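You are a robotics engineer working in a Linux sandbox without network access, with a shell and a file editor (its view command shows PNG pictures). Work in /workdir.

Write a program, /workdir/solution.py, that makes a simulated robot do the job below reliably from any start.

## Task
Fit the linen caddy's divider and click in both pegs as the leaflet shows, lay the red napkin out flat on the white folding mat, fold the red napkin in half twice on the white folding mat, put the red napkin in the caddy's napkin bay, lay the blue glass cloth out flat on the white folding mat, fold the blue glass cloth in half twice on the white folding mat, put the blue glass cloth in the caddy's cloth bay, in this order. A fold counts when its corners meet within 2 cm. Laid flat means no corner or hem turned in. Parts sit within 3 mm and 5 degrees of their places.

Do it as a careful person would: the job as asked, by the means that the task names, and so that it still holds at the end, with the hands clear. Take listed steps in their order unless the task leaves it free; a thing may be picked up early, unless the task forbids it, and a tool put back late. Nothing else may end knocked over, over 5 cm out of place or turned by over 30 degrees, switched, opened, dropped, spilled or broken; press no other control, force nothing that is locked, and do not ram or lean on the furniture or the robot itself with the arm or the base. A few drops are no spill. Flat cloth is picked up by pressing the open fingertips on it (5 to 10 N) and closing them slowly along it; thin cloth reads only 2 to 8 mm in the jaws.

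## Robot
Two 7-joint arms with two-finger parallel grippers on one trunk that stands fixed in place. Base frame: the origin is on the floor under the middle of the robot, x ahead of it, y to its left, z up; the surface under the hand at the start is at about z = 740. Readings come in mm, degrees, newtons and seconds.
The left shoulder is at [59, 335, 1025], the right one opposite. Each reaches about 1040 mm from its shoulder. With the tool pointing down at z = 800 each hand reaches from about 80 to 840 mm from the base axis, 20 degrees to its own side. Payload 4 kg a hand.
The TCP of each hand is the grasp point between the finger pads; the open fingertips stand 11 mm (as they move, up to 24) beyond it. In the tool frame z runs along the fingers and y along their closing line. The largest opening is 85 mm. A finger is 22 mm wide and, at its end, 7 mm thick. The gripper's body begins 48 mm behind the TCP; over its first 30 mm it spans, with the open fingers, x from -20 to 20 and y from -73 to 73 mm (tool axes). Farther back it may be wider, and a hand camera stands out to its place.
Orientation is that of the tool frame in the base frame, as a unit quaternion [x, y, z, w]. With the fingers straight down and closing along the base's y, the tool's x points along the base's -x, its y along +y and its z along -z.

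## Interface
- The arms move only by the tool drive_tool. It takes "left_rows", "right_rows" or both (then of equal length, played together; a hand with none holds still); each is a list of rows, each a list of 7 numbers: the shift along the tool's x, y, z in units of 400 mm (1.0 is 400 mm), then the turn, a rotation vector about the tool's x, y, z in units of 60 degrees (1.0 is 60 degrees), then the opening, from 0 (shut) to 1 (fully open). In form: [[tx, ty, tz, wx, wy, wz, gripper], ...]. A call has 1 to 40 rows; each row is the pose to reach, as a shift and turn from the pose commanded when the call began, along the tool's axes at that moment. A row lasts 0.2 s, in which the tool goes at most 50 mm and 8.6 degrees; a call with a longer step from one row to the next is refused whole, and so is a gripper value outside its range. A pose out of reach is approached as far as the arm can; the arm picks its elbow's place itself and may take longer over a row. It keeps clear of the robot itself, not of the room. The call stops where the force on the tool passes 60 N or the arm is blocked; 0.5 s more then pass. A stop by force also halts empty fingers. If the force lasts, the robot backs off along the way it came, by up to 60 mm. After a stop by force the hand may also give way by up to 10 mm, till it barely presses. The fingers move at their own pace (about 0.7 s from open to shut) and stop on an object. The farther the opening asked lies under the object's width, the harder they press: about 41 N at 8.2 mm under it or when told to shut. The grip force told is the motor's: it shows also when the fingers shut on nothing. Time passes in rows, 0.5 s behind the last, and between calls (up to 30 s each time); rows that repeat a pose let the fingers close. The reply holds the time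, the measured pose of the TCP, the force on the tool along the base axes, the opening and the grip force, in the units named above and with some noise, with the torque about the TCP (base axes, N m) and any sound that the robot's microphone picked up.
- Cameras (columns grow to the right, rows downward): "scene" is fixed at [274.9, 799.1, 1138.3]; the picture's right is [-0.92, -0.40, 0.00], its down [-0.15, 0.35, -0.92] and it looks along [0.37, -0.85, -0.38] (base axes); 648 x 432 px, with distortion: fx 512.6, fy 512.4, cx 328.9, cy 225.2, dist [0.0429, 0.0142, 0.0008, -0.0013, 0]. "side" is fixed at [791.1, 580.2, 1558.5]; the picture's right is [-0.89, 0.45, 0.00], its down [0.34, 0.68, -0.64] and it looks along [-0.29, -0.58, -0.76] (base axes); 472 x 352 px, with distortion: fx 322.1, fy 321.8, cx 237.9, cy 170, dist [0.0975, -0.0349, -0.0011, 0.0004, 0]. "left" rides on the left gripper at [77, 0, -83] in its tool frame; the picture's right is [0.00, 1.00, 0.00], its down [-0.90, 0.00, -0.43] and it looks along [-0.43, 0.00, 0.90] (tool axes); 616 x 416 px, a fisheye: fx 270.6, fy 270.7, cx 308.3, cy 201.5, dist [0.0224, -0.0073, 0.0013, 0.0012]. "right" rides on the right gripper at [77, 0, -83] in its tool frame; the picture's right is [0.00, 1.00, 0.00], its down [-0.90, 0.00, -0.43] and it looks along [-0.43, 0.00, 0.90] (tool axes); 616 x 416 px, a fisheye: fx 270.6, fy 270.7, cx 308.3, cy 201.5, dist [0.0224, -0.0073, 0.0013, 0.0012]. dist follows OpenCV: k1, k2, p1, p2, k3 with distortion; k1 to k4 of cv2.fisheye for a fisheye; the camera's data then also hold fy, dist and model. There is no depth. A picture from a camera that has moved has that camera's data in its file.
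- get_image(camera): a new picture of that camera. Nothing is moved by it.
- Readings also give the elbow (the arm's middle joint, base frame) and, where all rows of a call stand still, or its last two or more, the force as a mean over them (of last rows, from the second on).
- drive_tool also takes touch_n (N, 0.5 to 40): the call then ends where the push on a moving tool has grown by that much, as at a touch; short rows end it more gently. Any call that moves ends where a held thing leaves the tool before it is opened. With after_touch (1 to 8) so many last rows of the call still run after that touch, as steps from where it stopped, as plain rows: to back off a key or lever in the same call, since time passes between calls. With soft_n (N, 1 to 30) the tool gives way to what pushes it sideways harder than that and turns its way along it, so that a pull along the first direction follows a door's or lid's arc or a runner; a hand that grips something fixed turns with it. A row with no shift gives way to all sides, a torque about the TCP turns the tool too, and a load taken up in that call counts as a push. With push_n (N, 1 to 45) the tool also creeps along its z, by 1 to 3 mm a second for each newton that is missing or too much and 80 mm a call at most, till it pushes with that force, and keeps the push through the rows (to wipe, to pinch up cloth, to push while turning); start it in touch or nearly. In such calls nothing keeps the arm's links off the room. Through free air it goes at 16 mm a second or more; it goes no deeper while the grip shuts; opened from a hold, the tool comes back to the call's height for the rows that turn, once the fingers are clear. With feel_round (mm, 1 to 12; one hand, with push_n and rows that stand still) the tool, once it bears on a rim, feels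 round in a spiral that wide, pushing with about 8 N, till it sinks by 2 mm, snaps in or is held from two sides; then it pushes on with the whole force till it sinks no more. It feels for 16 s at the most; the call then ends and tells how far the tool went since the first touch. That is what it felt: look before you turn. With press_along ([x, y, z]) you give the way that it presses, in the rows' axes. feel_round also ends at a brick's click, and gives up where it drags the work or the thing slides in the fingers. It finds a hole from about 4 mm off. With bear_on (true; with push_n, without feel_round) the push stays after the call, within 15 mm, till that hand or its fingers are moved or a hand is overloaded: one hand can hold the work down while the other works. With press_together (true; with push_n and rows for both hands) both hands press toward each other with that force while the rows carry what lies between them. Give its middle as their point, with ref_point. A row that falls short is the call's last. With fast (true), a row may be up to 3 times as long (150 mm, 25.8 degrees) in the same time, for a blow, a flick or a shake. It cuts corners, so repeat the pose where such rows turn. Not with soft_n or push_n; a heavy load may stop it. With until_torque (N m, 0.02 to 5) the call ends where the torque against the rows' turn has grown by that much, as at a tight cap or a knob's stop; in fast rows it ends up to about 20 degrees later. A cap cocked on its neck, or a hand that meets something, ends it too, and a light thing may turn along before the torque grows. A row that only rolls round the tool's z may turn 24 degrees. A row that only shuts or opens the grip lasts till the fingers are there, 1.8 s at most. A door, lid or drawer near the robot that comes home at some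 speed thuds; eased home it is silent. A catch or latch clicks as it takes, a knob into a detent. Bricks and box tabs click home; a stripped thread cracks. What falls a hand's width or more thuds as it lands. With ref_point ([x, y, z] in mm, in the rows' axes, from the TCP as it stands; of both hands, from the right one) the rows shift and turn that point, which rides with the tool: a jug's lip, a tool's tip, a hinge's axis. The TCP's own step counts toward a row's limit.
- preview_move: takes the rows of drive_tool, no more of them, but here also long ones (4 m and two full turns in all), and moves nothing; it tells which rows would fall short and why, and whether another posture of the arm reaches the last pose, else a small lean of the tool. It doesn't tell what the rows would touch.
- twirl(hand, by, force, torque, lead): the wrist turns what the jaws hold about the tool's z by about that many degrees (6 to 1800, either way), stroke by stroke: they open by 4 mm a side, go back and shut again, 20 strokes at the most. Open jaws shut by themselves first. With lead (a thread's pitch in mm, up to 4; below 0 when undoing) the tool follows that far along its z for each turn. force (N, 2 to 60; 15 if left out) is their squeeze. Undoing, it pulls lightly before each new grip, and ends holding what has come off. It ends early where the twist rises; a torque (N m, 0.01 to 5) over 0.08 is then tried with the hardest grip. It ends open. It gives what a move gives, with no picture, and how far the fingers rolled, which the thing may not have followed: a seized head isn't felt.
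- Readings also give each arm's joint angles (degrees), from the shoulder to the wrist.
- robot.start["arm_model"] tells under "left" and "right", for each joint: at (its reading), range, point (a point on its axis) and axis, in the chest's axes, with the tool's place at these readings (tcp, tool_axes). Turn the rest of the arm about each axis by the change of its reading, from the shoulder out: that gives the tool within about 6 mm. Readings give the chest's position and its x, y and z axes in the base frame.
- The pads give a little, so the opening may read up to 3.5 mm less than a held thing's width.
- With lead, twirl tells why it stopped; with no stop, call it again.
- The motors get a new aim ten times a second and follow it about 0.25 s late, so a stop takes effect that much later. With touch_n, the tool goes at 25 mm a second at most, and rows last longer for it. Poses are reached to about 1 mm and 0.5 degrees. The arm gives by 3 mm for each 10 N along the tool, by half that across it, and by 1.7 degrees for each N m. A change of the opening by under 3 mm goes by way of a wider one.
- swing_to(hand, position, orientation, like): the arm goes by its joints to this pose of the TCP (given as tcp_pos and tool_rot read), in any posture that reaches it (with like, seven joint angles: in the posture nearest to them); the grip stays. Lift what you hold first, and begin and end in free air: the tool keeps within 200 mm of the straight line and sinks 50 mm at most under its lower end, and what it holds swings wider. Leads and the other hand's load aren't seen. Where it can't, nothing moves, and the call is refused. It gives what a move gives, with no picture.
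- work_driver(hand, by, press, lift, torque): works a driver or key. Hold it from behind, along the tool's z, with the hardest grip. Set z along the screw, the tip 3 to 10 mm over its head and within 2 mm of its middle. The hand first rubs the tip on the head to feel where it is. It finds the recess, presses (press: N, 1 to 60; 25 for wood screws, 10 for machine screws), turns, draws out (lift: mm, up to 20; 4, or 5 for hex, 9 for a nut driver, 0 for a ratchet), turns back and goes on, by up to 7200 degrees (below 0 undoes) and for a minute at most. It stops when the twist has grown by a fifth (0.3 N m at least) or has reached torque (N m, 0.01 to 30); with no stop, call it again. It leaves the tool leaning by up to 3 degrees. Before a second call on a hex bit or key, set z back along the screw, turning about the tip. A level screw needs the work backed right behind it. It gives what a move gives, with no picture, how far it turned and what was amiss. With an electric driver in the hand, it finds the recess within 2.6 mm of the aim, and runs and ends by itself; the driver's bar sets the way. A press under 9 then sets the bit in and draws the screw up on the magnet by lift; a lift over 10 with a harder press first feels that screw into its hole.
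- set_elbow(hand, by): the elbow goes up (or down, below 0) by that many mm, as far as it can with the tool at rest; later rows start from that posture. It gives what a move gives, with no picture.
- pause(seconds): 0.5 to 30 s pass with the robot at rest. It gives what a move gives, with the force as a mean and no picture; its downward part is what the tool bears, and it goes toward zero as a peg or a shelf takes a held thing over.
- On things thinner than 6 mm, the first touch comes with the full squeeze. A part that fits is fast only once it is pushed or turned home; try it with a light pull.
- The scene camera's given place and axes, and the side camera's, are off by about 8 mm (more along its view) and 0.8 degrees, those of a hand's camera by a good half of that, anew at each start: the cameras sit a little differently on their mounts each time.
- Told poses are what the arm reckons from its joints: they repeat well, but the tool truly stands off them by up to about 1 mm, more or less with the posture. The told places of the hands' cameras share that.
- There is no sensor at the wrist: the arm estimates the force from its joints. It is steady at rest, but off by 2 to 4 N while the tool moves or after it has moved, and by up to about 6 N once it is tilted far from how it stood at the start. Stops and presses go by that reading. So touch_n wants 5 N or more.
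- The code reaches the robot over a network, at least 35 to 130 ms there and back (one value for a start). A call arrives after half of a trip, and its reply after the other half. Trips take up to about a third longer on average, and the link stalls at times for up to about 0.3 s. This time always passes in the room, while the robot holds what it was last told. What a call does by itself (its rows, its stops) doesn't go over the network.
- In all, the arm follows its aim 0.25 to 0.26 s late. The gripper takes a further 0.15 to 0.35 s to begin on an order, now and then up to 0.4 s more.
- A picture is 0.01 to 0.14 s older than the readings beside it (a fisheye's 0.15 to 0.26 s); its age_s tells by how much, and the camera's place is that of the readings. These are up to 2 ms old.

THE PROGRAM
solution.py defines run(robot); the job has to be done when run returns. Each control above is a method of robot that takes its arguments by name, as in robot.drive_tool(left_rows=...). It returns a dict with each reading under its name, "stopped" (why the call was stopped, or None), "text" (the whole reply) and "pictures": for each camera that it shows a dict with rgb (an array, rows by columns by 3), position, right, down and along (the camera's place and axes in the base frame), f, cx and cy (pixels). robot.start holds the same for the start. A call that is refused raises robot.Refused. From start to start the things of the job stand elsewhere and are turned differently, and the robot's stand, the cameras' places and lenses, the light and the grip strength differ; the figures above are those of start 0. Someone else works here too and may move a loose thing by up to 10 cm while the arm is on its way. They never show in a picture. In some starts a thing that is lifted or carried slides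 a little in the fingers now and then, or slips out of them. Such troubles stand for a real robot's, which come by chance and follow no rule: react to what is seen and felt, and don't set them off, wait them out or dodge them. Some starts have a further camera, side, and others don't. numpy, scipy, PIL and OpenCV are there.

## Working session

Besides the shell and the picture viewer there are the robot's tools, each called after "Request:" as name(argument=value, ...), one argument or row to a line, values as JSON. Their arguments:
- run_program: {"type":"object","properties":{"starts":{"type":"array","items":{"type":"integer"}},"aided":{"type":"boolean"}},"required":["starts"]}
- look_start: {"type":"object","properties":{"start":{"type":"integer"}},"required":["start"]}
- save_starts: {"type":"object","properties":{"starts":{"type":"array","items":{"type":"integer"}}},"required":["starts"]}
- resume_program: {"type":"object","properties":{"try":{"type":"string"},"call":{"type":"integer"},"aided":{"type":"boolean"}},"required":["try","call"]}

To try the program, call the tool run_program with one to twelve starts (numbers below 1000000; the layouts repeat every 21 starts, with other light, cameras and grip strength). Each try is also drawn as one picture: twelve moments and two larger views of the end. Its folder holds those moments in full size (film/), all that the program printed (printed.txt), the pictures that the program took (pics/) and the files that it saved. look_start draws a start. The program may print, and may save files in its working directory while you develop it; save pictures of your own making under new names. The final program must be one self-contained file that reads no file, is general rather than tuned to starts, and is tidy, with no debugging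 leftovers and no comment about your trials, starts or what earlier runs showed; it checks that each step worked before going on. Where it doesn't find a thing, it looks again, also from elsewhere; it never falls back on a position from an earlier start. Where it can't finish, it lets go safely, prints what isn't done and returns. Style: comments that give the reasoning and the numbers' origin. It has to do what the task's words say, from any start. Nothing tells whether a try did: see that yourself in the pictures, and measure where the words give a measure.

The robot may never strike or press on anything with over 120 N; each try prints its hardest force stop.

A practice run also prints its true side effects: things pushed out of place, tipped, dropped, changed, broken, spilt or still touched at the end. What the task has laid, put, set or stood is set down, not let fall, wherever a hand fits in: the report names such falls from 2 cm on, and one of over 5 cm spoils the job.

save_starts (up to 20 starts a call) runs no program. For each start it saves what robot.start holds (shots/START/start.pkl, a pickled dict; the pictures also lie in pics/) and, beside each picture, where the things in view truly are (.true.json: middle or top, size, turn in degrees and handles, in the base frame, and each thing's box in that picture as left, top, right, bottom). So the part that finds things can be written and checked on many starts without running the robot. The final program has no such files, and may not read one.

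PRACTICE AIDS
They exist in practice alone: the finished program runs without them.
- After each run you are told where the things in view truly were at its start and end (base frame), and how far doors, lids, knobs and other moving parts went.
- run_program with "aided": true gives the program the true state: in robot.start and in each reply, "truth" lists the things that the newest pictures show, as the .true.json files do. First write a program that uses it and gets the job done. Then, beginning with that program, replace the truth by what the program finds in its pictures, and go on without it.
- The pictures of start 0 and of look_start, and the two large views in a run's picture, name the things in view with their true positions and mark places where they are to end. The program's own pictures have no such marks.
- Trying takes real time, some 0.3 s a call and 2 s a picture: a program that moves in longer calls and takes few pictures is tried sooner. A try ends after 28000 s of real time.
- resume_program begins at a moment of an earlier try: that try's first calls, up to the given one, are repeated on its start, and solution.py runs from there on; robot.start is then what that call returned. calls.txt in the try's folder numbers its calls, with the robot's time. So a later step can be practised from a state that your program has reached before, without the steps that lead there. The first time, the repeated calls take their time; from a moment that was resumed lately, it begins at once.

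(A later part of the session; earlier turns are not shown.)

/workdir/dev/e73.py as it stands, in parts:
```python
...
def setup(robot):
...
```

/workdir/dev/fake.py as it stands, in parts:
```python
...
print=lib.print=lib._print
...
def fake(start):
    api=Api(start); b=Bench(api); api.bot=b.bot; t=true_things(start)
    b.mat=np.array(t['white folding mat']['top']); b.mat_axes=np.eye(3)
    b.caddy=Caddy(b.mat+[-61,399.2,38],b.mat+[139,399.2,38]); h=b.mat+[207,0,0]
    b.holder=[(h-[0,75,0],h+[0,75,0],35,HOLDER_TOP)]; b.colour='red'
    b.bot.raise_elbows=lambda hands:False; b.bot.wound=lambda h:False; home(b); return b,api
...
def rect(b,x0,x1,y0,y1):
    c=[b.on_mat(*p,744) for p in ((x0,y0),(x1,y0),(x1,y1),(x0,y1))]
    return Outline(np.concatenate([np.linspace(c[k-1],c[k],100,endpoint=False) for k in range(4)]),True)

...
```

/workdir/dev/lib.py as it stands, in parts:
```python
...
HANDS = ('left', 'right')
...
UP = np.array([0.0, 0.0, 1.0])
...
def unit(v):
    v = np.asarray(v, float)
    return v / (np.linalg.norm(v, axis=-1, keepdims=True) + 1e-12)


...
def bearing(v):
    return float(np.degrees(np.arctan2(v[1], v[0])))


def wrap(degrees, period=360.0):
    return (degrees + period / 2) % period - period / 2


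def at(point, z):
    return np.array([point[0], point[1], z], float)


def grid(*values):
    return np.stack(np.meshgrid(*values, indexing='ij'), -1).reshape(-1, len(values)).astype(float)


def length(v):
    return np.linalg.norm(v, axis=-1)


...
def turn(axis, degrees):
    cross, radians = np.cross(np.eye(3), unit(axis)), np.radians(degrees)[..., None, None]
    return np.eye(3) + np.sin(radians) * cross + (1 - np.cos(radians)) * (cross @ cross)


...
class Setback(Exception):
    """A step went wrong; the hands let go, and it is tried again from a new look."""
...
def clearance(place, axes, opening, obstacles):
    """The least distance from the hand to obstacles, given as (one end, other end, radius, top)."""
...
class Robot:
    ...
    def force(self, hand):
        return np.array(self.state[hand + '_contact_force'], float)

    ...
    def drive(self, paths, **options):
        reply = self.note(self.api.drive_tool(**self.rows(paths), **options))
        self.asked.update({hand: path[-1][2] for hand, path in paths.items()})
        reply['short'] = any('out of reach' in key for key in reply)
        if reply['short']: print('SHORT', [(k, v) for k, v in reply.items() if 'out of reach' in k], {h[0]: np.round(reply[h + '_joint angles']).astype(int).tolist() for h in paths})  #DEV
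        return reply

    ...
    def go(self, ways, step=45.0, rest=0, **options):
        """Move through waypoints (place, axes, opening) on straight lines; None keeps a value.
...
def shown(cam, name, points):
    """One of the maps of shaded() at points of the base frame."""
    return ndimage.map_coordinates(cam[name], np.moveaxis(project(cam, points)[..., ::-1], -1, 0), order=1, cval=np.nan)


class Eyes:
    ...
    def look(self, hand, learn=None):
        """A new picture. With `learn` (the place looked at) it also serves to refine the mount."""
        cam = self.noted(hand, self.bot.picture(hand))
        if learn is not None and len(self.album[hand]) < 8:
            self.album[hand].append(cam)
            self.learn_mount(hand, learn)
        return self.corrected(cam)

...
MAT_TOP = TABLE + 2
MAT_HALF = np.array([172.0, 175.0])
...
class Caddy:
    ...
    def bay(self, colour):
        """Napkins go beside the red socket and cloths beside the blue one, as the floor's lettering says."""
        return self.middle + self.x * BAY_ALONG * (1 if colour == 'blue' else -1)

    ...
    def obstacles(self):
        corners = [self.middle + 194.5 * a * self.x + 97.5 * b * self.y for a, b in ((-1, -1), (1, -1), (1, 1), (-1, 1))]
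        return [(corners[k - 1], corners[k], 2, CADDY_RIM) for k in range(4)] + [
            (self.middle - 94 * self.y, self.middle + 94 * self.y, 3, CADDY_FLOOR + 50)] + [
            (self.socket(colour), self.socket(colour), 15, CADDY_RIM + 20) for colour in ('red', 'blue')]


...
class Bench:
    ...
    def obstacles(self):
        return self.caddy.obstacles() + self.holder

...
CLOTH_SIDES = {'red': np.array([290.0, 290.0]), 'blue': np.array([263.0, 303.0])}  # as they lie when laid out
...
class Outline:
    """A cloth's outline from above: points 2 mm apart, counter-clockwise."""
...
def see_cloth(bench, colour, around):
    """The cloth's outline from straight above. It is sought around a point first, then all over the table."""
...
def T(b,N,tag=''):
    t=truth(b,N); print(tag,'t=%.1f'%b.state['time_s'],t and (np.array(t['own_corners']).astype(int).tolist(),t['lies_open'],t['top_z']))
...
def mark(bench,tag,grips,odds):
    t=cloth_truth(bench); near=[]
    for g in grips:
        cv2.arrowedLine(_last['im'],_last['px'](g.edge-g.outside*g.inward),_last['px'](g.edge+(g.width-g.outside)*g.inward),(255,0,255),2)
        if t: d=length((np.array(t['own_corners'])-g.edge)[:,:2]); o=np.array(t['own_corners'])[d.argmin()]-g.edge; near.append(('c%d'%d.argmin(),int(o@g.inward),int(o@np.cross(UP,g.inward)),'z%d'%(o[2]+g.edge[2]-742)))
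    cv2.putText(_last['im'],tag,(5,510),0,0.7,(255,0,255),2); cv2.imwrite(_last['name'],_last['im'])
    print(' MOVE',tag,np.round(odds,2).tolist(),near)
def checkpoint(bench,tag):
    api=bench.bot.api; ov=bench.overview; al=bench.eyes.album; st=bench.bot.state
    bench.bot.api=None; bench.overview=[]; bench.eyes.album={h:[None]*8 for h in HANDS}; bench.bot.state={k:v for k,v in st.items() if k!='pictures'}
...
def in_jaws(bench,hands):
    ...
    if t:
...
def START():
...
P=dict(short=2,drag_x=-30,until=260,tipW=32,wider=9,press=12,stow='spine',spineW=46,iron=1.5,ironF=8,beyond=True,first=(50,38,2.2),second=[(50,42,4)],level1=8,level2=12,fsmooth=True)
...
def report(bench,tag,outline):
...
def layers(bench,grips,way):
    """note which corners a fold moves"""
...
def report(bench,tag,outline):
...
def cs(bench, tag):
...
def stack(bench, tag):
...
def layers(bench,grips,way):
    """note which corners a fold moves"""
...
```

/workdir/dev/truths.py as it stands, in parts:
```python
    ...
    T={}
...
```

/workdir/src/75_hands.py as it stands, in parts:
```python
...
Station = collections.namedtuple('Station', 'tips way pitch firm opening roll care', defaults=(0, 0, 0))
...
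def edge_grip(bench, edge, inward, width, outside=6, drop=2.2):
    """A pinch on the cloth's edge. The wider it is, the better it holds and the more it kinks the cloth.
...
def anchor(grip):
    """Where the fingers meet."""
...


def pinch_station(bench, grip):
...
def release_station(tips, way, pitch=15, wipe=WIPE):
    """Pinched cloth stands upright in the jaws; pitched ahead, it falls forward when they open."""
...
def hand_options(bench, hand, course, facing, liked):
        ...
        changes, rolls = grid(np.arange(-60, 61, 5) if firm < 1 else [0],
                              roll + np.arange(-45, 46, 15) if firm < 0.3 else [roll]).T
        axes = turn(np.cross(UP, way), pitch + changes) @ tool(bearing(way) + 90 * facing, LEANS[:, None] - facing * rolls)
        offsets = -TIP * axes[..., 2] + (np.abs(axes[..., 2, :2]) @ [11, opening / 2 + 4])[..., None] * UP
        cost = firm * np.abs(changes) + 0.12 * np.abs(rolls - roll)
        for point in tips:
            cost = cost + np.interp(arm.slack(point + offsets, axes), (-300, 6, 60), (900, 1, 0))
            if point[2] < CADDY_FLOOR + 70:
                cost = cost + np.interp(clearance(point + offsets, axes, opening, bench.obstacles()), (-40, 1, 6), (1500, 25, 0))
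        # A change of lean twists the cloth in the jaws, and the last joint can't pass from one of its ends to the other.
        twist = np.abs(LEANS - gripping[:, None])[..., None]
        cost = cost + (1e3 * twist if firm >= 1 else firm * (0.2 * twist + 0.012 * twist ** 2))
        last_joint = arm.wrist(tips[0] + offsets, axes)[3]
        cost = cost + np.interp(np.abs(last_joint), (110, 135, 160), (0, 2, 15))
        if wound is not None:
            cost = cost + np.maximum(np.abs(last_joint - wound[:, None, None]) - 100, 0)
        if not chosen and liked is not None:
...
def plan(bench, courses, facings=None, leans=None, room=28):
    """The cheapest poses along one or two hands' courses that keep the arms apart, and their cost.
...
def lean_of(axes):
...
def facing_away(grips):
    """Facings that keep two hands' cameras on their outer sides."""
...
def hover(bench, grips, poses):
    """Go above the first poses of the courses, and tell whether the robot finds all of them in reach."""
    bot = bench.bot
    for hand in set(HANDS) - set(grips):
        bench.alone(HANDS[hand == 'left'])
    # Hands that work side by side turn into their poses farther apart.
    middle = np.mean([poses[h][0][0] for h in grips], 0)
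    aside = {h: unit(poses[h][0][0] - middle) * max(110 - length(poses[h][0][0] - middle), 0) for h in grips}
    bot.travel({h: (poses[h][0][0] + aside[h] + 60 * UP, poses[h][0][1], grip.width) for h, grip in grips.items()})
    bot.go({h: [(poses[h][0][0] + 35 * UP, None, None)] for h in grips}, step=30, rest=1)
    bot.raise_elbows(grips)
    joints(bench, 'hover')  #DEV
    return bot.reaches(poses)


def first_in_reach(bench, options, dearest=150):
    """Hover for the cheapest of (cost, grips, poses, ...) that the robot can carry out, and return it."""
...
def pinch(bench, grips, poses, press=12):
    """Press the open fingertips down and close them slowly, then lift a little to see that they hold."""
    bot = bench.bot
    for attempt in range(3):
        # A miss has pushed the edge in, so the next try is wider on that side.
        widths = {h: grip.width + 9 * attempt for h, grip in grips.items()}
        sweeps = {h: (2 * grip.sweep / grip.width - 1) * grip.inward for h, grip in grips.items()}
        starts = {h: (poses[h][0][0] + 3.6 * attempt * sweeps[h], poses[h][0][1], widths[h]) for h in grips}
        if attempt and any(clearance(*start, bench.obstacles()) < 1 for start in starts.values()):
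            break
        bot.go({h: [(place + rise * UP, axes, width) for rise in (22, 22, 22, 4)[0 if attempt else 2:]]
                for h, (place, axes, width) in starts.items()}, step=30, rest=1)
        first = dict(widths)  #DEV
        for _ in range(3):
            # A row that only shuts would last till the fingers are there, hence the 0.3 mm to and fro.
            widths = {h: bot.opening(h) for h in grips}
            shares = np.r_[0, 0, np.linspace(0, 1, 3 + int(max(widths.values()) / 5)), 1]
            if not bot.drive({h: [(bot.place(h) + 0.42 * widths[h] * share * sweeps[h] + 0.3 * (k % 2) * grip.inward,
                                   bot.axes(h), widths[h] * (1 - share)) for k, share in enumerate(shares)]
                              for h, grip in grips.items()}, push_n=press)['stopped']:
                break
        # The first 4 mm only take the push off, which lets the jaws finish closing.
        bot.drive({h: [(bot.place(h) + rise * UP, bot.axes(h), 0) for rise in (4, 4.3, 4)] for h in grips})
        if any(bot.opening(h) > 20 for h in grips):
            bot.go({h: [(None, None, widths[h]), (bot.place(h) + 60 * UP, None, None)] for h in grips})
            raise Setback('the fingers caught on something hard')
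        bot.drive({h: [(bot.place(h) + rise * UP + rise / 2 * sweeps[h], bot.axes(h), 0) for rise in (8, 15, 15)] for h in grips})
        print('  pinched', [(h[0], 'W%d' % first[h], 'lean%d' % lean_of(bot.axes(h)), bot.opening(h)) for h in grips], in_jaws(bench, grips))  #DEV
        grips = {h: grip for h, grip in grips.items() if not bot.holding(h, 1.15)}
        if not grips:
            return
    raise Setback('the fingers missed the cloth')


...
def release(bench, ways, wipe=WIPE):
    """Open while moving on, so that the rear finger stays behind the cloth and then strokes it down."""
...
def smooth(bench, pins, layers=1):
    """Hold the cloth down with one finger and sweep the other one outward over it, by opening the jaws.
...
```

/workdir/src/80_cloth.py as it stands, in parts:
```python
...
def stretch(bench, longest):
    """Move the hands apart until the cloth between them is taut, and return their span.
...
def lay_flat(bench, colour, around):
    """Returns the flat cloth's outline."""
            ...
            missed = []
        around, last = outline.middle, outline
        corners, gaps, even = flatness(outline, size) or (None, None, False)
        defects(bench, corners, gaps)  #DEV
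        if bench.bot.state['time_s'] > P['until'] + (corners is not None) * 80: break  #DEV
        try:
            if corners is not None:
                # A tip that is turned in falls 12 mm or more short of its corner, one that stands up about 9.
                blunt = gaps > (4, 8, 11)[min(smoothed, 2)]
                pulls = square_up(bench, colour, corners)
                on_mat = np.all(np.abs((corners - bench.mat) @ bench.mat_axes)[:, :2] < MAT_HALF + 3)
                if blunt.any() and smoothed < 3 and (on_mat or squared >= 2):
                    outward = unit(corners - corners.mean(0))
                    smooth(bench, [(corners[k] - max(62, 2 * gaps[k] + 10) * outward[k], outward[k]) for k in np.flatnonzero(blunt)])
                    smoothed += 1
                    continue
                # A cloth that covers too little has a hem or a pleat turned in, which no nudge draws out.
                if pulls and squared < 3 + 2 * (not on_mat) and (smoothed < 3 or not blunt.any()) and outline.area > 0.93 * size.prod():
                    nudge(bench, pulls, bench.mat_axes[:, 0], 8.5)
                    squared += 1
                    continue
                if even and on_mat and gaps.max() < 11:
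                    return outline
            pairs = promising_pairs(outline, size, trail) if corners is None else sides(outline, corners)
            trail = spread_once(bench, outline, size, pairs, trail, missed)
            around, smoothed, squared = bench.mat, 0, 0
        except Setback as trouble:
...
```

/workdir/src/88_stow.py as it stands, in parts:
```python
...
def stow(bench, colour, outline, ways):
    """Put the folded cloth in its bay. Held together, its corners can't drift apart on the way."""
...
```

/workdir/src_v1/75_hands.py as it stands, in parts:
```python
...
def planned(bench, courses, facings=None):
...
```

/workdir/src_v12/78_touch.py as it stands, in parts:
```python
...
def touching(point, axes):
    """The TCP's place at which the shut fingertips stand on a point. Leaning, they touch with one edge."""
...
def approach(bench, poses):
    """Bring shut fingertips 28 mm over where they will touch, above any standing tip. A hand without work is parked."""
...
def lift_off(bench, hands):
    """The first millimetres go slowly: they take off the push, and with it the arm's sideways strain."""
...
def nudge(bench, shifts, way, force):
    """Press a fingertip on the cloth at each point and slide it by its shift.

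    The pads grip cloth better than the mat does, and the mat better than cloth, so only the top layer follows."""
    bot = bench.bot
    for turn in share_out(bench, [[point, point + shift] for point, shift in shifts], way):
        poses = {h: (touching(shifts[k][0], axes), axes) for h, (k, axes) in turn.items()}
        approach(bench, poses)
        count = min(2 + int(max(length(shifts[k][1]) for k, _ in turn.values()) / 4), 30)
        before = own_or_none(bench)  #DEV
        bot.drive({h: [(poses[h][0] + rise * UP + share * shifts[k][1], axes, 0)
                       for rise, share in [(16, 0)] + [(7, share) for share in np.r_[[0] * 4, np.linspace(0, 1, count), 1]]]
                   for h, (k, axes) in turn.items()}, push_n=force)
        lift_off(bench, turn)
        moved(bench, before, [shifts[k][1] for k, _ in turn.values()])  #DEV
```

```bash
cd /workdir; cp -r src src_v13; cp dev/stow_crease.py src/88_stow.py
python3 - <<'E'
import re
def sub(f,a,b,n=1):
    s=open(f).read(); assert a in s,(f,a); open(f,'w').write(s.replace(a,b,n))
f='src/75_hands.py'
sub(f,"(-40, 1, 6), (1500, 25, 0))","(-40, 3, 8), (1500, 40, 0))")
sub(f,"""    bot.go({h: [(poses[h][0][0] + 35 * UP, None, None)] for h in grips}, step=30, rest=1)""",
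"""    bot.go({h: [(poses[h][0][0] + 48 * UP, None, None)] for h in grips}, step=30, rest=1)""")
sub(f,"""(poses[h][0][0] + aside[h] + 60 * UP,""","""(poses[h][0][0] + aside[h] + 70 * UP,""")
sub(f,'''    """Press the open fingertips down and close them slowly, then lift a little to see that they hold."""
    bot = bench.bot
''','''    """Press the open fingertips down and close them slowly, then lift a little to see that they hold.

    Returns by how much each hand's grip lies farther from the edge than was planned."""
    bot, deeper = bench.bot, {}
''')
sub(f,"""        if attempt and any(clearance(*start, bench.obstacles()) < 1 for start in starts.values()):
            break
        bot.go({h: [(place + rise * UP, axes, width) for rise in (22, 22, 22, 4)[0 if attempt else 2:]]
                for h, (place, axes, width) in starts.items()}, step=30, rest=1)
""","""        room = min(clearance(*start, bench.obstacles()) for start in starts.values())
        if attempt and room < 2:
            break
        deeper.update({h: 8 * attempt * grip.sweep / grip.width for h, grip in grips.items()})
        if bot.go({h: [(place + rise * UP, axes, width) for rise in (22, 22, 22, 4)[0 if attempt else 2:]]
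                   for h, (place, axes, width) in starts.items()}, step=30, rest=1, **{'touch_n': 12} if room < 12 else {})['stopped']:
            if any(bot.place(h)[2] > starts[h][0][2] + 12 for h in grips):
                raise Setback('a hand has met something on its way down')
""")
sub(f,"""        if not grips:
            return
""","""        if not grips:
            return deeper
""")
f='src/78_touch.py'
sub(f,"""        lift_off(bench, turn)
""","""        print('   nudge end', [(h[0], 'z%.1f' % (bot.place(h) - poses[h][0])[2], bot.force(h).round().tolist()) for h in turn])  #DEV
        lift_off(bench, turn)
""")
f='src/80_cloth.py'
sub(f,"""                blunt = gaps > (4, 8, 11)[min(smoothed, 2)]
""","""                blunt = gaps > (-1, 7, 11)[min(smoothed, 2)]
""")
sub(f,"""                if pulls and squared < 3 + 2 * (not on_mat) and (smoothed < 3 or not blunt.any()) and outline.area > 0.93 * size.prod():
""","""                curable = (smoothed < 3 or not blunt.any()) and outline.area > 0.93 * size.prod()
                if pulls and (squared < 3 and curable or squared < 5 and not on_mat):
""")
sub(f,"""                on_mat = np.all(np.abs((corners - bench.mat) @ bench.mat_axes)[:, :2] < MAT_HALF + 3)
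""","""                # Beside the caddy, a finger needs room to get round the corner.
                local = ((corners - bench.mat) @ bench.mat_axes)[:, :2]
                on_mat = np.all(np.abs(local) < MAT_HALF + 3) and local[:, 1].max() < MAT_HALF[1] - 8
""")
sub(f,"if blunt.any() and smoothed < 3 and (on_mat or squared >= 2):","if blunt.any() and smoothed < 3 and (on_mat or squared >= 3):")
E
cat > /tmp/new85.py <<'E'


# ---------------------------------------------------------------- folding
# A corner is named by its `ways`: the outward directions of its two edges, the fold's direction first.

def corner_of(outline, ways):
    """Where the outermost edges within 32 mm of a corner would meet."""
    corner = outline.box[np.argmax(outline.box @ sum(ways))]
    for _ in range(3):
        local = (outline.rim - corner) @ np.transpose(ways)
        corner = corner + sum(way * max(local[(np.abs(local[:, 1 - k] + 16) < 16) & (np.abs(local[:, k]) < 70), k], default=0)
                              for k, way in enumerate(ways))
    return corner


def corner_grip(bench, outline, ways, width, pitch):
    """A pinch on a corner, along its diagonal."""
    corner, inward = corner_of(outline, ways), -unit(sum(ways))
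    near = outline.rim[length(np.cross(outline.rim - corner, inward)) < 11]
    return edge_grip(bench, corner + min((near - corner) @ inward, default=0) * inward, inward, width, 9, width * np.radians(pitch))


def peeling_course(bench, grip, roll):
    """A pinch on two layers, and a lift that bares the mat below them. Only upright does it catch the lower one."""
    return [pinch_station(bench, grip._replace(care=0.6)),
            Station([at(anchor(grip) + 30 * grip.inward, MAT_TOP + 40)], grip.inward, -8, 0.29, 0, roll)]


def peel(bench, colour, hand, grip, poses):
    """Carry out a peeling course. Returns what pinch() does, or None if a layer stayed behind and the other was laid back."""
    bot = bench.bot
    deeper = pinch(bench, {hand: grip}, poses, P['press2'])
    bot.go({hand: poses[hand][1:2]}, step=25, rest=2)
    below = grip.edge + grid(np.arange(12, 29, 2), np.arange(-4, 5, 2)) @ np.array([grip.inward, np.cross(UP, grip.inward)])
    cam = bench.eyes.look(hand)
    seen = shown(cam, colour, below)
    print('  left behind? %.2f of %d' % ((seen > 0.5).mean(), np.isfinite(seen).sum()), (seen.reshape(9, 5) > 0.5).sum(1), in_jaws(bench, [hand]))  #DEV
    cv2.imwrite('behind%03d.jpg' % bot.state['time_s'], cam['rgb'][..., ::-1])  #DEV
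    if (seen > 0.5).mean() < 0.3:
        return deeper
    place, axes, _ = poses[hand][0]
    place = place + (grip.sweep - grip.width / 2 + deeper[hand]) * grip.inward
    bot.go({hand: [(place + 20 * UP + 10 * grip.inward, axes, None), (place + 7 * UP, axes, None)]}, step=25, rest=1)
    release(bench, {hand: -grip.inward}, wipe=10)
    return None


def folding_course(grip, end, way, roll):
    """From above a pinch over to `end`, where the corner points along `way`."""
    start, swing = at(anchor(grip), MAT_TOP), wrap(bearing(way) - bearing(grip.inward))
    # The arc stays a tenth inside the half circle about the crease, so the lower half isn't lifted.
    return [Station([start + (end - start) * s + np.sin(np.pi * s) ** 0.8 * 0.45 * length(end - start) * UP],
                    turn(UP, s * swing) @ grip.inward, 20 * s * s - 3, 0.29, 0, roll)
            for s in np.arange(1, 8) / 8] + [release_station(end, way, 20, wipe=10)._replace(roll=roll * (abs(roll) > 12) / 2)]


def halved(outline, way):
    """The outline that a fold along this way should leave. The crease takes 15 mm."""
    side = np.cross(UP, way)
    ring = [corner_of(outline, (way, sign * side)) for sign in (1, -1)]
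    ring += [(corner_of(outline, (way, sign * side)) + corner_of(outline, (-way, sign * side))) / 2 + 7 * way for sign in (-1, 1)]
    return Outline(np.concatenate([np.linspace(ring[k - 1], ring[k], 100, endpoint=False) for k in range(4)]), True)


def fold_options(bench, outline, way, side, second, wider=0):
    """The ways to share a fold between the hands, as (cost, grips, poses, ways at the end).

    The first grip is the one toward `side`, which for the second fold is the open side."""
    sides = np.outer((1, -1), side)
    pinches, spares, (ahead, aside) = P['second'] if second else P['first']
    grips = [corner_grip(bench, outline, (-way, each), width + more, pitch) for each, (width, pitch), more in zip(sides, pinches, (wider, 0))]
    ways = unit(way + sides)
    # What lies outside the inner finger is tucked up in the jaws, and comes down again when they open.
    tucks = [grip.width - grip.outside - spare for grip, spare in zip(grips, spares)]
    ends = np.array([corner_of(outline, (way, each)) for each in sides]) - np.array(tucks)[:, None] * ways + ahead * way + aside * side
    # The cloth between the hands doesn't stretch.
    excess = unit(ends[1] - ends[0]) * max(length(ends[1] - ends[0]) - length(anchor(grips[1]) - anchor(grips[0])) - 8, 0)
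    ends += np.outer((0, -1) if second else (0.5, -0.5), excess)
    options = []
    # Half a cloth apart, the hands are too wide to stand upright, so they roll away from each other.
    for roll, room in ((12, 28), (22, 22), (32, 16)) if second else ((0, 28),):
        rolls = roll * np.cross(way, sides)[:, 2]
        courses = [[pinch_station(bench, grip)] + folding_course(grip, at(end, MAT_TOP + (P['level2'] if second else P['level1'])), along, rolled)
                   for grip, end, along, rolled in zip(grips, ends, ways, rolls)]
        if second:
            # The open corner is taken first. Beside the crease one layer brings the other along, so that hand may lean.
            peeling = peeling_course(bench, grips[0], rolls[0] + 6 * np.sign(rolls[0]))
            courses[0][:2] = peeling + peeling[1:]
            courses[1][0] = courses[1][0]._replace(care=0.03)
        for hands in itertools.permutations(HANDS):
            taken = dict(zip(hands, grips))
            if (taken['left'].edge - taken['right'].edge)[1] > -60:
                cost, poses = plan(bench, dict(zip(hands, courses)), facing_away(taken) if second else None, room=room)
                if second and poses:
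                    place, axes, _ = poses[hands[1]][0]
                    poses[hands[1]].insert(0, (place - 70 * side + 25 * UP, axes, None))
                # A fold needs the whole sweep, to catch every layer and to keep the cloth in its place.
                options.append((cost + 28 - room + 30 * sum(grip.sweep < grip.width for grip in grips), taken, poses, dict(zip(hands, ways))))
        if min(option[0] for option in options) < 70:
            break
    return options


def fold(bench, colour, outline, way, side, second, wider=0):
    """Carry two corners over to the other two. The result is False if a layer stayed behind and nothing was folded."""
    bot, options = bench.bot, fold_options(bench, outline, way, side, second, wider)
    print('  fold options', [(np.round(o[0]).item(), ''.join(h[0] for h in o[1])) for o in options], round(bearing(way)))  #DEV
    _, grips, poses, ways = first_in_reach(bench, options, 300)
    mark(bench, 'fold', list(grips.values()), [g.sweep for g in grips.values()])  #DEV
    layers(bench, grips, way)  #DEV
    if second:
        one, other = grips
        deeper = peel(bench, colour, one, grips[one], poses)
        if deeper is None:
            return False
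        deeper.update(pinch(bench, {other: grips[other]}, {other: poses[other][1:]}))
    else:
        deeper = pinch(bench, grips, poses)
    bot.go({h: [(place - deeper[h] * ways[h], axes, None) for place, axes, _ in poses[h][1 + second:]] for h in grips}, step=25, rest=1)
    print('  over pitch %s lean %s' % ([round(np.degrees(np.arcsin(-bot.axes(h)[:, 2] @ ways[h]))) for h in grips], [round(lean_of(bot.axes(h))) for h in grips]), in_jaws(bench, grips))  #DEV
    stack(bench, 'held')  #DEV
    release(bench, ways, wipe=10)
    stack(bench, 'laid')  #DEV
    return True


def fold_ways(bench, outline):
    """The directions of the two folds that the arms find easiest."""
    x, y = bench.mat_axes.T[:2]
    best = np.inf, (-x, y)
    for first, second in itertools.product((-x, x), (-y, y)):
        costs = [min(option[0] for option in options) for options in (
            fold_options(bench, outline, first, second, False), fold_options(bench, halved(outline, first), second, first, True))]
        # After a second fold toward the right, the crease faces the caddy and the cloth needn't be turned round.
        cost = sum(costs) + 25 * (second @ y > 0)
        print('   ways', round(bearing(first)), round(bearing(second)), np.round(costs).tolist())  #DEV
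        if cost < best[0]:
            best = cost, (first, second)
        if cost < 70:
            break
    return best[1]


def turn_down(bench, corners, layers):
    """Smooth the tips of some corners, given as (place, ways), of a cloth with so many layers."""
    smooth(bench, [(corner - 64 * unit(sum(ways)), unit(sum(ways))) for corner, ways in corners], layers)


def edges_at(cam, colour, corner, ways):
    """How far out each of a corner's two edges lies, along its last 45 mm."""
    steps = np.arange(-60, 30, 0.5)
    patch = np.nan_to_num(shown(cam, colour, corner + steps[:, None, None] * ways[0] + steps[:, None] * ways[1]), nan=1) > 0.5
    patch = cv2.morphologyEx(patch.astype(np.uint8), cv2.MORPH_CLOSE, cv2.getStructuringElement(cv2.MORPH_ELLIPSE, (25, 25)))
    return np.array([each[steps > -25][:, (steps > -45) & (steps < -5)].sum(0) / 2 - 25 for each in (patch, patch.T)])


def draw_out(bench, colour, corner, ways, short):
    """Draw the upper layers out at a corner, along those of its ways where they may be short.

    The layers look alike, but the outline starts to follow the finger when the upper ones get there."""
    bot, point, outward = bench.bot, at(corner - 48 * ways[0] - 40 * ways[1], MAT_TOP + 3), unit(sum(ways))
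    options = []
    for hand, veer in itertools.product(HANDS, (0, -45, 45, -90, 90)):
        # The camera stands over the corner.
        station = Station([point, point + 30 * outward], turn(UP, veer - 90) @ outward, 0, 0.6, 2, 0, 0.02)
        cost, poses = plan(bench, {hand: [station]}, {hand: (1,)})
        options.append((cost + 0.003 * veer ** 2, hand, poses[hand][0][1], veer))
    cost, hand, axes, veer = min(options, key=lambda option: option[0])
    place, before = touching(point, axes), None
    approach(bench, {hand: (place, axes)})
    bot.drive({hand: [(place + rise * UP, axes, 0) for rise in (16, 7, 7, 7, 7)]}, push_n=P['drawF'])
    for _ in range(9):
        cam = bench.eyes.look(hand)
        edges = edges_at(cam, colour, corner, ways)
        before = edges if before is None else before
        grown = ndimage.median_filter(edges - before, (1, 15)).max(1)
        short = short & (grown < 2)
        stack(bench, 'draw %s%d %s z%.1f grown %s' % (hand[0], veer, ((bot.place(hand) - place) @ np.transpose(ways)).round(), (bot.place(hand) - place)[2], grown))  #DEV
        cv2.imwrite('draw%04d.jpg' % (10 * bot.state['time_s']), cam['rgb'][..., ::-1])  #DEV
        if not short.any():
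            break
        bot.drive({hand: [(bot.place(hand) + step * short @ np.array(ways), axes, 0) for step in (2, 3.5, 3.5)]}, push_n=P['drawF'])
    lift_off(bench, [hand])
    stack(bench, 'drawn')  #DEV


def overhangs(bench, colour, bases, tag):
    """The outline, and how far it has grown past the lower layer's corners, given as (place, ways), along each of their ways."""
    outline = see_cloth(bench, colour, np.mean([base - 70 * sum(ways) for base, ways in bases], 0))
    report(bench, tag, outline)  #DEV
    overs = np.array([np.array(ways) @ (corner_of(outline, ways) - base) for base, ways in bases])
    print('   overs', overs.round().tolist())  #DEV
    return outline, overs


def align(bench, colour, bases):
    """Bring the upper half's corners over the lower half's. Returns the outline and the most that it still sticks out."""
    outline, overs = overhangs(bench, colour, bases, 'ONCE')
    for _ in range(2):
        # What the upper half sticks out at one end, it falls short at the other. The first end may stick out a little.
        aside = np.maximum(overs[:, 1] - (5, 2), 0) @ [ways[1] for _, ways in bases]
        # Pushed toward the crease, the cloth springs back by about 4 mm.
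        shifts = [-aside - over[0] * (over[0] > 9) * ways[0] for over, (_, ways) in zip(overs, bases)]
        if length(np.array(shifts)).max() < 4:
            break
        nudge(bench, [(at(corner_of(outline, ways) - 34 * sum(ways), MAT_TOP), shift) for (_, ways), shift in zip(bases, shifts)
                      if length(shift) > 4], bases[0][1][0], P['drawF'])
        outline, overs = overhangs(bench, colour, bases, 'ONCE')
    if overs[:, 0].min() < 4:
        for (base, ways), over in zip(bases, overs):
            if over[0] < 4:
                draw_out(bench, colour, base, ways, np.array([True, False]))
        outline, overs = overhangs(bench, colour, bases, 'ONCE')
    return outline, overs.max()


def fold_twice(bench, colour, outline):
    """Returns the folded cloth's outline and the ways of its open corner."""
    first, second = fold_ways(bench, outline)
    bases = [(corner_of(outline, ways), ways) for ways in ((first, second), (first, -second))]
    fold(bench, colour, outline, first, second, False)
    for attempt in range(3):
        turn_down(bench, bases[attempt > 0:], 2)
        stack(bench, 'smoothed')  #DEV
        outline, apart = align(bench, colour, bases)
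        checkpoint(bench, 'once')  #DEV
        if apart > 25 or outline.area > 0.6 * CLOTH_SIDES[colour].prod():
            raise Setback("the corners of the first fold don't meet")
        ways = second, first
        base = corner_of(outline, ways)
        if fold(bench, colour, outline, second, first, True, 9 * attempt):
            break
    else:
        raise Setback('the fingers catch only one layer')
    turn_down(bench, [(base, ways)], 4)
    outline, (over,) = overhangs(bench, colour, [(base, ways)], 'TWICE')
    if np.any(over > (13, 9)):
        nudge(bench, [(at(base - 30 * sum(ways), MAT_TOP + 3), -((over - 2) * (over > (13, 9))) @ np.array(ways))], ways[0], P['drawF'])
        outline, (over,) = overhangs(bench, colour, [(base, ways)], 'TWICE')
    if np.any(over < 4):
        draw_out(bench, colour, base, ways, over < 4)
        outline, (over,) = overhangs(bench, colour, [(base, ways)], 'TWICE')
    return outline, ways
E
cp /tmp/new85.py src/85_fold.py
cat > dev/e74.py <<'E'
import traceback
E
sed -n '2,/^    return bench/p' dev/e73.py >> dev/e74.py
cat >> dev/e74.py <<'E'
def rest_of(bench, colour, outline):
    outline, ways = fold_twice(bench, colour, outline)
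    stow(bench, colour, outline, ways); stack(bench, 'free')
    outline = see_cloth(bench, colour, bench.caddy.bay(colour)); report(bench, 'STOWED', outline)
def run(robot):
    bench = setup(robot); k = START() // 21
    colour = 'blue' if k % 2 else 'red'; bench.colour = colour
    if colour == 'blue': P['drag_x'] = 90
    peel_ = ((41, 5), (50, 4.5), (36, 7))[k % 3]
    P.update(until=340, drawF=7.5, first=(((40, 4), (40, 4)), (6, 6), (-10, 2)), second=((peel_, (40, 3)), (4, 1), (-8, -2)))
    print(colour, peel_)
    try:
        outline = lay_flat(bench, colour, bench.on_mat(0, -350)); checkpoint(bench, 'flat'); cs(bench, 'FLAT')
        rest_of(bench, colour, outline)
    except Setback as e: print('SETBACK', e)
    except Exception: print(traceback.format_exc())
E
cat dev/f11.py; cat dev/fake.py; cat dev/mk.sh
```

```text
from fake import *
import time
for s in (1,3,0,4,5,8,10,11,13,17,16):
  for col in ('red','blue'):
    b,api=fake(s); o=rect(b,-149,149,-160,138) if col=='red' else rect(b,-155,155,-160,117); t=time.time()
    print('start',s,b.mat,col)
    first,second=fold_ways(b,col,o); print('  chosen',round(bearing(first)),round(bearing(second)),'%.1fs'%(time.time()-t))
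    h=halved(o,first)
    for opt in (fold_options(b,o,first,second,False),fold_options(b,h,second,first,True),stow_options(b,col,halved(h,second),(second,first))):
        c,g,p,w=min(opt,key=lambda o:o[0])
        print('    ',round(c),[(k,'lean',[round(lean_of(q[1])) for q in p[k]]) for k in g] if p else None)
"""A kinematic stand-in for the robot: checks that the planning code runs, and the poses' slack."""
import sys,pickle; sys.path.insert(0,'/workdir/dev')
import numpy as np, lib
from lib import *
from truths import truth as true_things
print=lib.print=lib._print
VERB=[True]
class Api:
    Refused=KeyError
    def __init__(s,start):
        s.start=pickle.load(open('/workdir/shots/%d/start.pkl'%start,'rb')); s.st=dict(s.start); s.worst=(1e9,1e9); s.bot=None
    def drive_tool(s,left_rows=None,right_rows=None,**k):
        P={}
        for h,rows in (('left',left_rows),('right',right_rows)):
            p,R=np.array(s.st[h+'_tcp_pos']),Rotation.from_quat(s.st[h+'_tool_rot']).as_matrix()
            if rows is None: P[h]=[(p,R)]*40; continue
            P[h]=[(p+R@np.array(r[:3])*400,R@Rotation.from_rotvec(np.radians(np.array(r[3:6])*60)).as_matrix()) for r in rows]
            s.st[h+'_tcp_pos']=P[h][-1][0].tolist(); s.st[h+'_tool_rot']=Rotation.from_matrix(P[h][-1][1]).as_quat().tolist(); s.st[h+'_opening']=max(rows[-1][6]*85,2)
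        sl=min(s.bot.arm[h].slack(*q) for h in P for q in P[h]); g=min(s.bot.gap(a,b) for a,b in zip(P['left'],P['right']))
        if sl<-10 and VERB[0]:
            import traceback
            h,k=min(((h,k) for h in P for k in range(len(P[h]))),key=lambda a:s.bot.arm[a[0]].slack(*P[a[0]][a[1]]))
            y,l=yaw_and_lean(P[h][k][1]); print('   slack',round(sl),h,k,len(P[h]),P[h][k][0].round(),round(y),l[:2].round(),[f.name+':%d'%f.lineno for f in traceback.extract_stack()[-5:-2]],s.bot.arm[h].posture(*P[h][k]).round())
        s.worst=(min(s.worst[0],sl),min(s.worst[1],g)); s.st['time_s']+=0.5+0.2*len(left_rows or right_rows)
        return dict(s.st,stopped=None)
    def preview_move(s,**k): return dict(text='every row is in reach')
    def pause(s,seconds): return dict(s.st,stopped=None)
def fake(start):
    api=Api(start); b=Bench(api); api.bot=b.bot; t=true_things(start)
    b.mat=np.array(t['white folding mat']['top']); b.mat_axes=np.eye(3)
    b.caddy=Caddy(b.mat+[-61,399.2,38],b.mat+[139,399.2,38]); h=b.mat+[207,0,0]
    b.holder=[(h-[0,75,0],h+[0,75,0],35,HOLDER_TOP)]; b.colour='red'
    b.bot.raise_elbows=lambda hands:False; b.bot.wound=lambda h:False; home(b); return b,api
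def home(b):
    api=b.bot.api
    for h,pose in (('left',b.bot.parked('left')),('right',b.bot.viewing('right',b.mat,330))):
        api.st[h+'_tcp_pos']=pose[0].tolist(); api.st[h+'_tool_rot']=Rotation.from_matrix(pose[1]).as_quat().tolist()
    b.bot.state.update(api.st); api.worst=(1e9,1e9)
def rect(b,x0,x1,y0,y1):
    c=[b.on_mat(*p,744) for p in ((x0,y0),(x1,y0),(x1,y1),(x0,y1))]
    return Outline(np.concatenate([np.linspace(c[k-1],c[k],100,endpoint=False) for k in range(4)]),True)

lib.mark=lambda *a:print('MOVE',a[1])
lib.stretch=lambda b,l:length(b.bot.tips('left')-b.bot.tips('right'))
#!/bin/bash
# mk.sh experiment.py -> solution.py (library + dev helpers + experiment); also dev/lib.py
cd /workdir
cat src/[1-8]*.py dev/devhead.py > dev/lib.py
[ -n "$1" ] && cat dev/lib.py "$1" > solution.py && python3 -m py_compile solution.py
exit 0
```

```bash
cd /workdir; sed -i 's/(6, 6), (-10, 2))/(6, 6), (-12, 2))/; s/(4, 1), (-8, -2))/(4, 1), (-11, -4))/' dev/e74.py; dev/mk.sh dev/e74.py; cat > dev/f13.py <<'E'
from fake import *
import time
P.update(first=(((40, 4), (40, 4)), (6, 6), (-12, 2)), second=(((50,4.5), (40, 3)), (4, 1), (-11, -4)))
for s in map(int,sys.argv[1:]):
  for col in ('red','blue'):
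    b,api=fake(s); o=rect(b,-149,149,-160,138) if col=='red' else rect(b,-138,138,-160,150); t=time.time()
    print('start',s,b.mat,col)
    first,second=fold_ways(b,o); print('  chosen',round(bearing(first)),round(bearing(second)),'%.1fs'%(time.time()-t))
    h=halved(o,first)
    for opt in (fold_options(b,o,first,second,False),fold_options(b,h,second,first,True)):
        c,g,p,w=min(opt,key=lambda o:o[0])
        print('    ',np.round(c),[(k,'lean',[round(lean_of(q[1])) for q in p[k]]) for k in g] if p else None)
E
cd dev; (python3 f13.py 1 3 0 5 > /tmp/a.txt &) ; python3 f13.py 10 11 13 16; sleep 8; cat /tmp/a.txt
```

```text
start 10 [598. -85. 742.] red
   ways -180 -90 [35.0, 26.0]
  chosen -180 -90 2.9s
     35.0 [('right', 'lean', [0, 0, 0, 0, 0, 0, 0, 0, -8]), ('left', 'lean', [8, 8, 8, 8, 8, 8, 8, 8, 8])]
     26.0 [('left', 'lean', [0, -28, -28, -22, -22, -22, -26, -30, -29, -22]), ('right', 'lean', [-8, -8, -30, -30, -26, -26, -22, -22, -25, -18])]
start 10 [598. -85. 742.] blue
   ways -180 -90 [62.0, 129.0]
   ways -180 90 [62.0, 144.0]
   ways 0 -90 [35.0, 388.0]
   ways 0 90 [38.0, 422.0]
  chosen -180 -90 18.7s
     62.0 [('right', 'lean', [0, 0, -4, 0, 0, 0, 0, 0, -8]), ('left', 'lean', [4, 8, 4, 4, 4, 4, 4, 4, 4])]
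     129.0 [('left', 'lean', [-12, -49, -49, -44, -44, -44, -44, -43, -43, -26]), ('right', 'lean', [-8, -8, -32, -28, -24, -24, -21, -21, -27, -22])]
start 11 [598. -35. 742.] red
   ways -180 -90 [29.0, 56.0]
   ways -180 90 [29.0, 146.0]
   ways 0 -90 [12.0, 289.0]
   ways 0 90 [12.0, 335.0]
  chosen -180 -90 13.2s
     29.0 [('right', 'lean', [0, 0, 0, 0, 0, 0, 0, 0, 0]), ('left', 'lean', [4, 4, 4, 4, 4, 4, 4, 4, 4])]
     56.0 [('left', 'lean', [-4, -22, -22, -16, -16, -20, -24, -28, -27, -19]), ('right', 'lean', [-20, -20, -28, -24, -20, -24, -24, -24, -23, -15])]
start 11 [598. -35. 742.] blue
   ways -180 -90 [56.0, 84.0]
   ways -180 90 [57.0, 167.0]
   ways 0 -90 [31.0, 333.0]
   ways 0 90 [35.0, 307.0]
  chosen -180 -90 21.1s
     56.0 [('right', 'lean', [0, 0, 0, 0, 0, 0, 0, 0, 0]), ('left', 'lean', [0, 4, 0, 0, 0, 0, 0, 0, 4])]
     84.0 [('left', 'lean', [0, -38, -38, -32, -32, -32, -32, -32, -31, -19]), ('right', 'lean', [-12, -12, -25, -21, -21, -21, -21, -25, -24, -22])]
start 13 [ 448. -135.  742.] red
   ways -180 -90 [25.0, 102.0]
   ways -180 90 [25.0, 45.0]
   ways 0 -90 [48.0, 24.0]
   ways 0 90 [48.0, 39.0]
  chosen 0 -90 9.7s
     48.0 [('right', 'lean', [-16, -16, -16, -16, -16, -16, -16, -16, -15]), ('left', 'lean', [0, 0, 0, 0, 0, 0, 0, 0, 0])]
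     24.0 [('right', 'lean', [0, -18, -18, -12, -12, -12, -12, -12, -12, 0]), ('left', 'lean', [-20, -20, -32, -32, -32, -32, -32, -32, -31, -26])]
start 13 [ 448. -135.  742.] blue
   ways -180 -90 [34.0, 141.0]
   ways -180 90 [34.0, 40.0]
   ways 0 -90 [51.0, 65.0]
   ways 0 90 [51.0, 50.0]
  chosen -180 90 15.2s
     34.0 [('left', 'lean', [-8, -8, -8, -8, -8, -8, -8, -8, -15]), ('right', 'lean', [0, -8, -4, 0, 0, 0, 0, -12, -15])]
     40.0 [('left', 'lean', [0, -30, -30, -28, -24, -24, -24, -28, -23, -15]), ('right', 'lean', [0, 0, -32, -32, -32, -32, -32, -32, -31, -15])]
start 16 [447.  15. 742.] red
   ways -180 -90 [39.0, 54.0]
   ways -180 90 [39.0, 55.0]
   ways 0 -90 [104.0, 69.0]
   ways 0 90 [104.0, 55.0]
  chosen -180 -90 7.1s
     39.0 [('right', 'lean', [0, 0, 0, 0, 0, 0, 0, -16, -20]), ('left', 'lean', [0, 0, 0, 0, 0, 0, 0, -16, -20])]
     54.0 [('right', 'lean', [-4, -21, -21, -20, -16, -16, -16, -16, -20, -20]), ('left', 'lean', [-12, -12, -24, -24, -24, -24, -24, -24, -23, -11])]
start 16 [447.  15. 742.] blue
   ways -180 -90 [50.0, 88.0]
   ways -180 90 [48.0, 55.0]
   ways 0 -90 [116.0, 104.0]
   ways 0 90 [116.0, 47.0]
  chosen -180 90 16.8s
     48.0 [('left', 'lean', [-8, -8, -8, -8, -8, -8, -8, -16, -20]), ('right', 'lean', [0, 0, 0, 0, 0, 0, 0, -16, -20])]
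     55.0 [('left', 'lean', [0, -25, -25, -28, -28, -28, -28, -24, -24, -20]), ('right', 'lean', [0, 0, -32, -32, -32, -32, -32, -32, -31, -15])]
```

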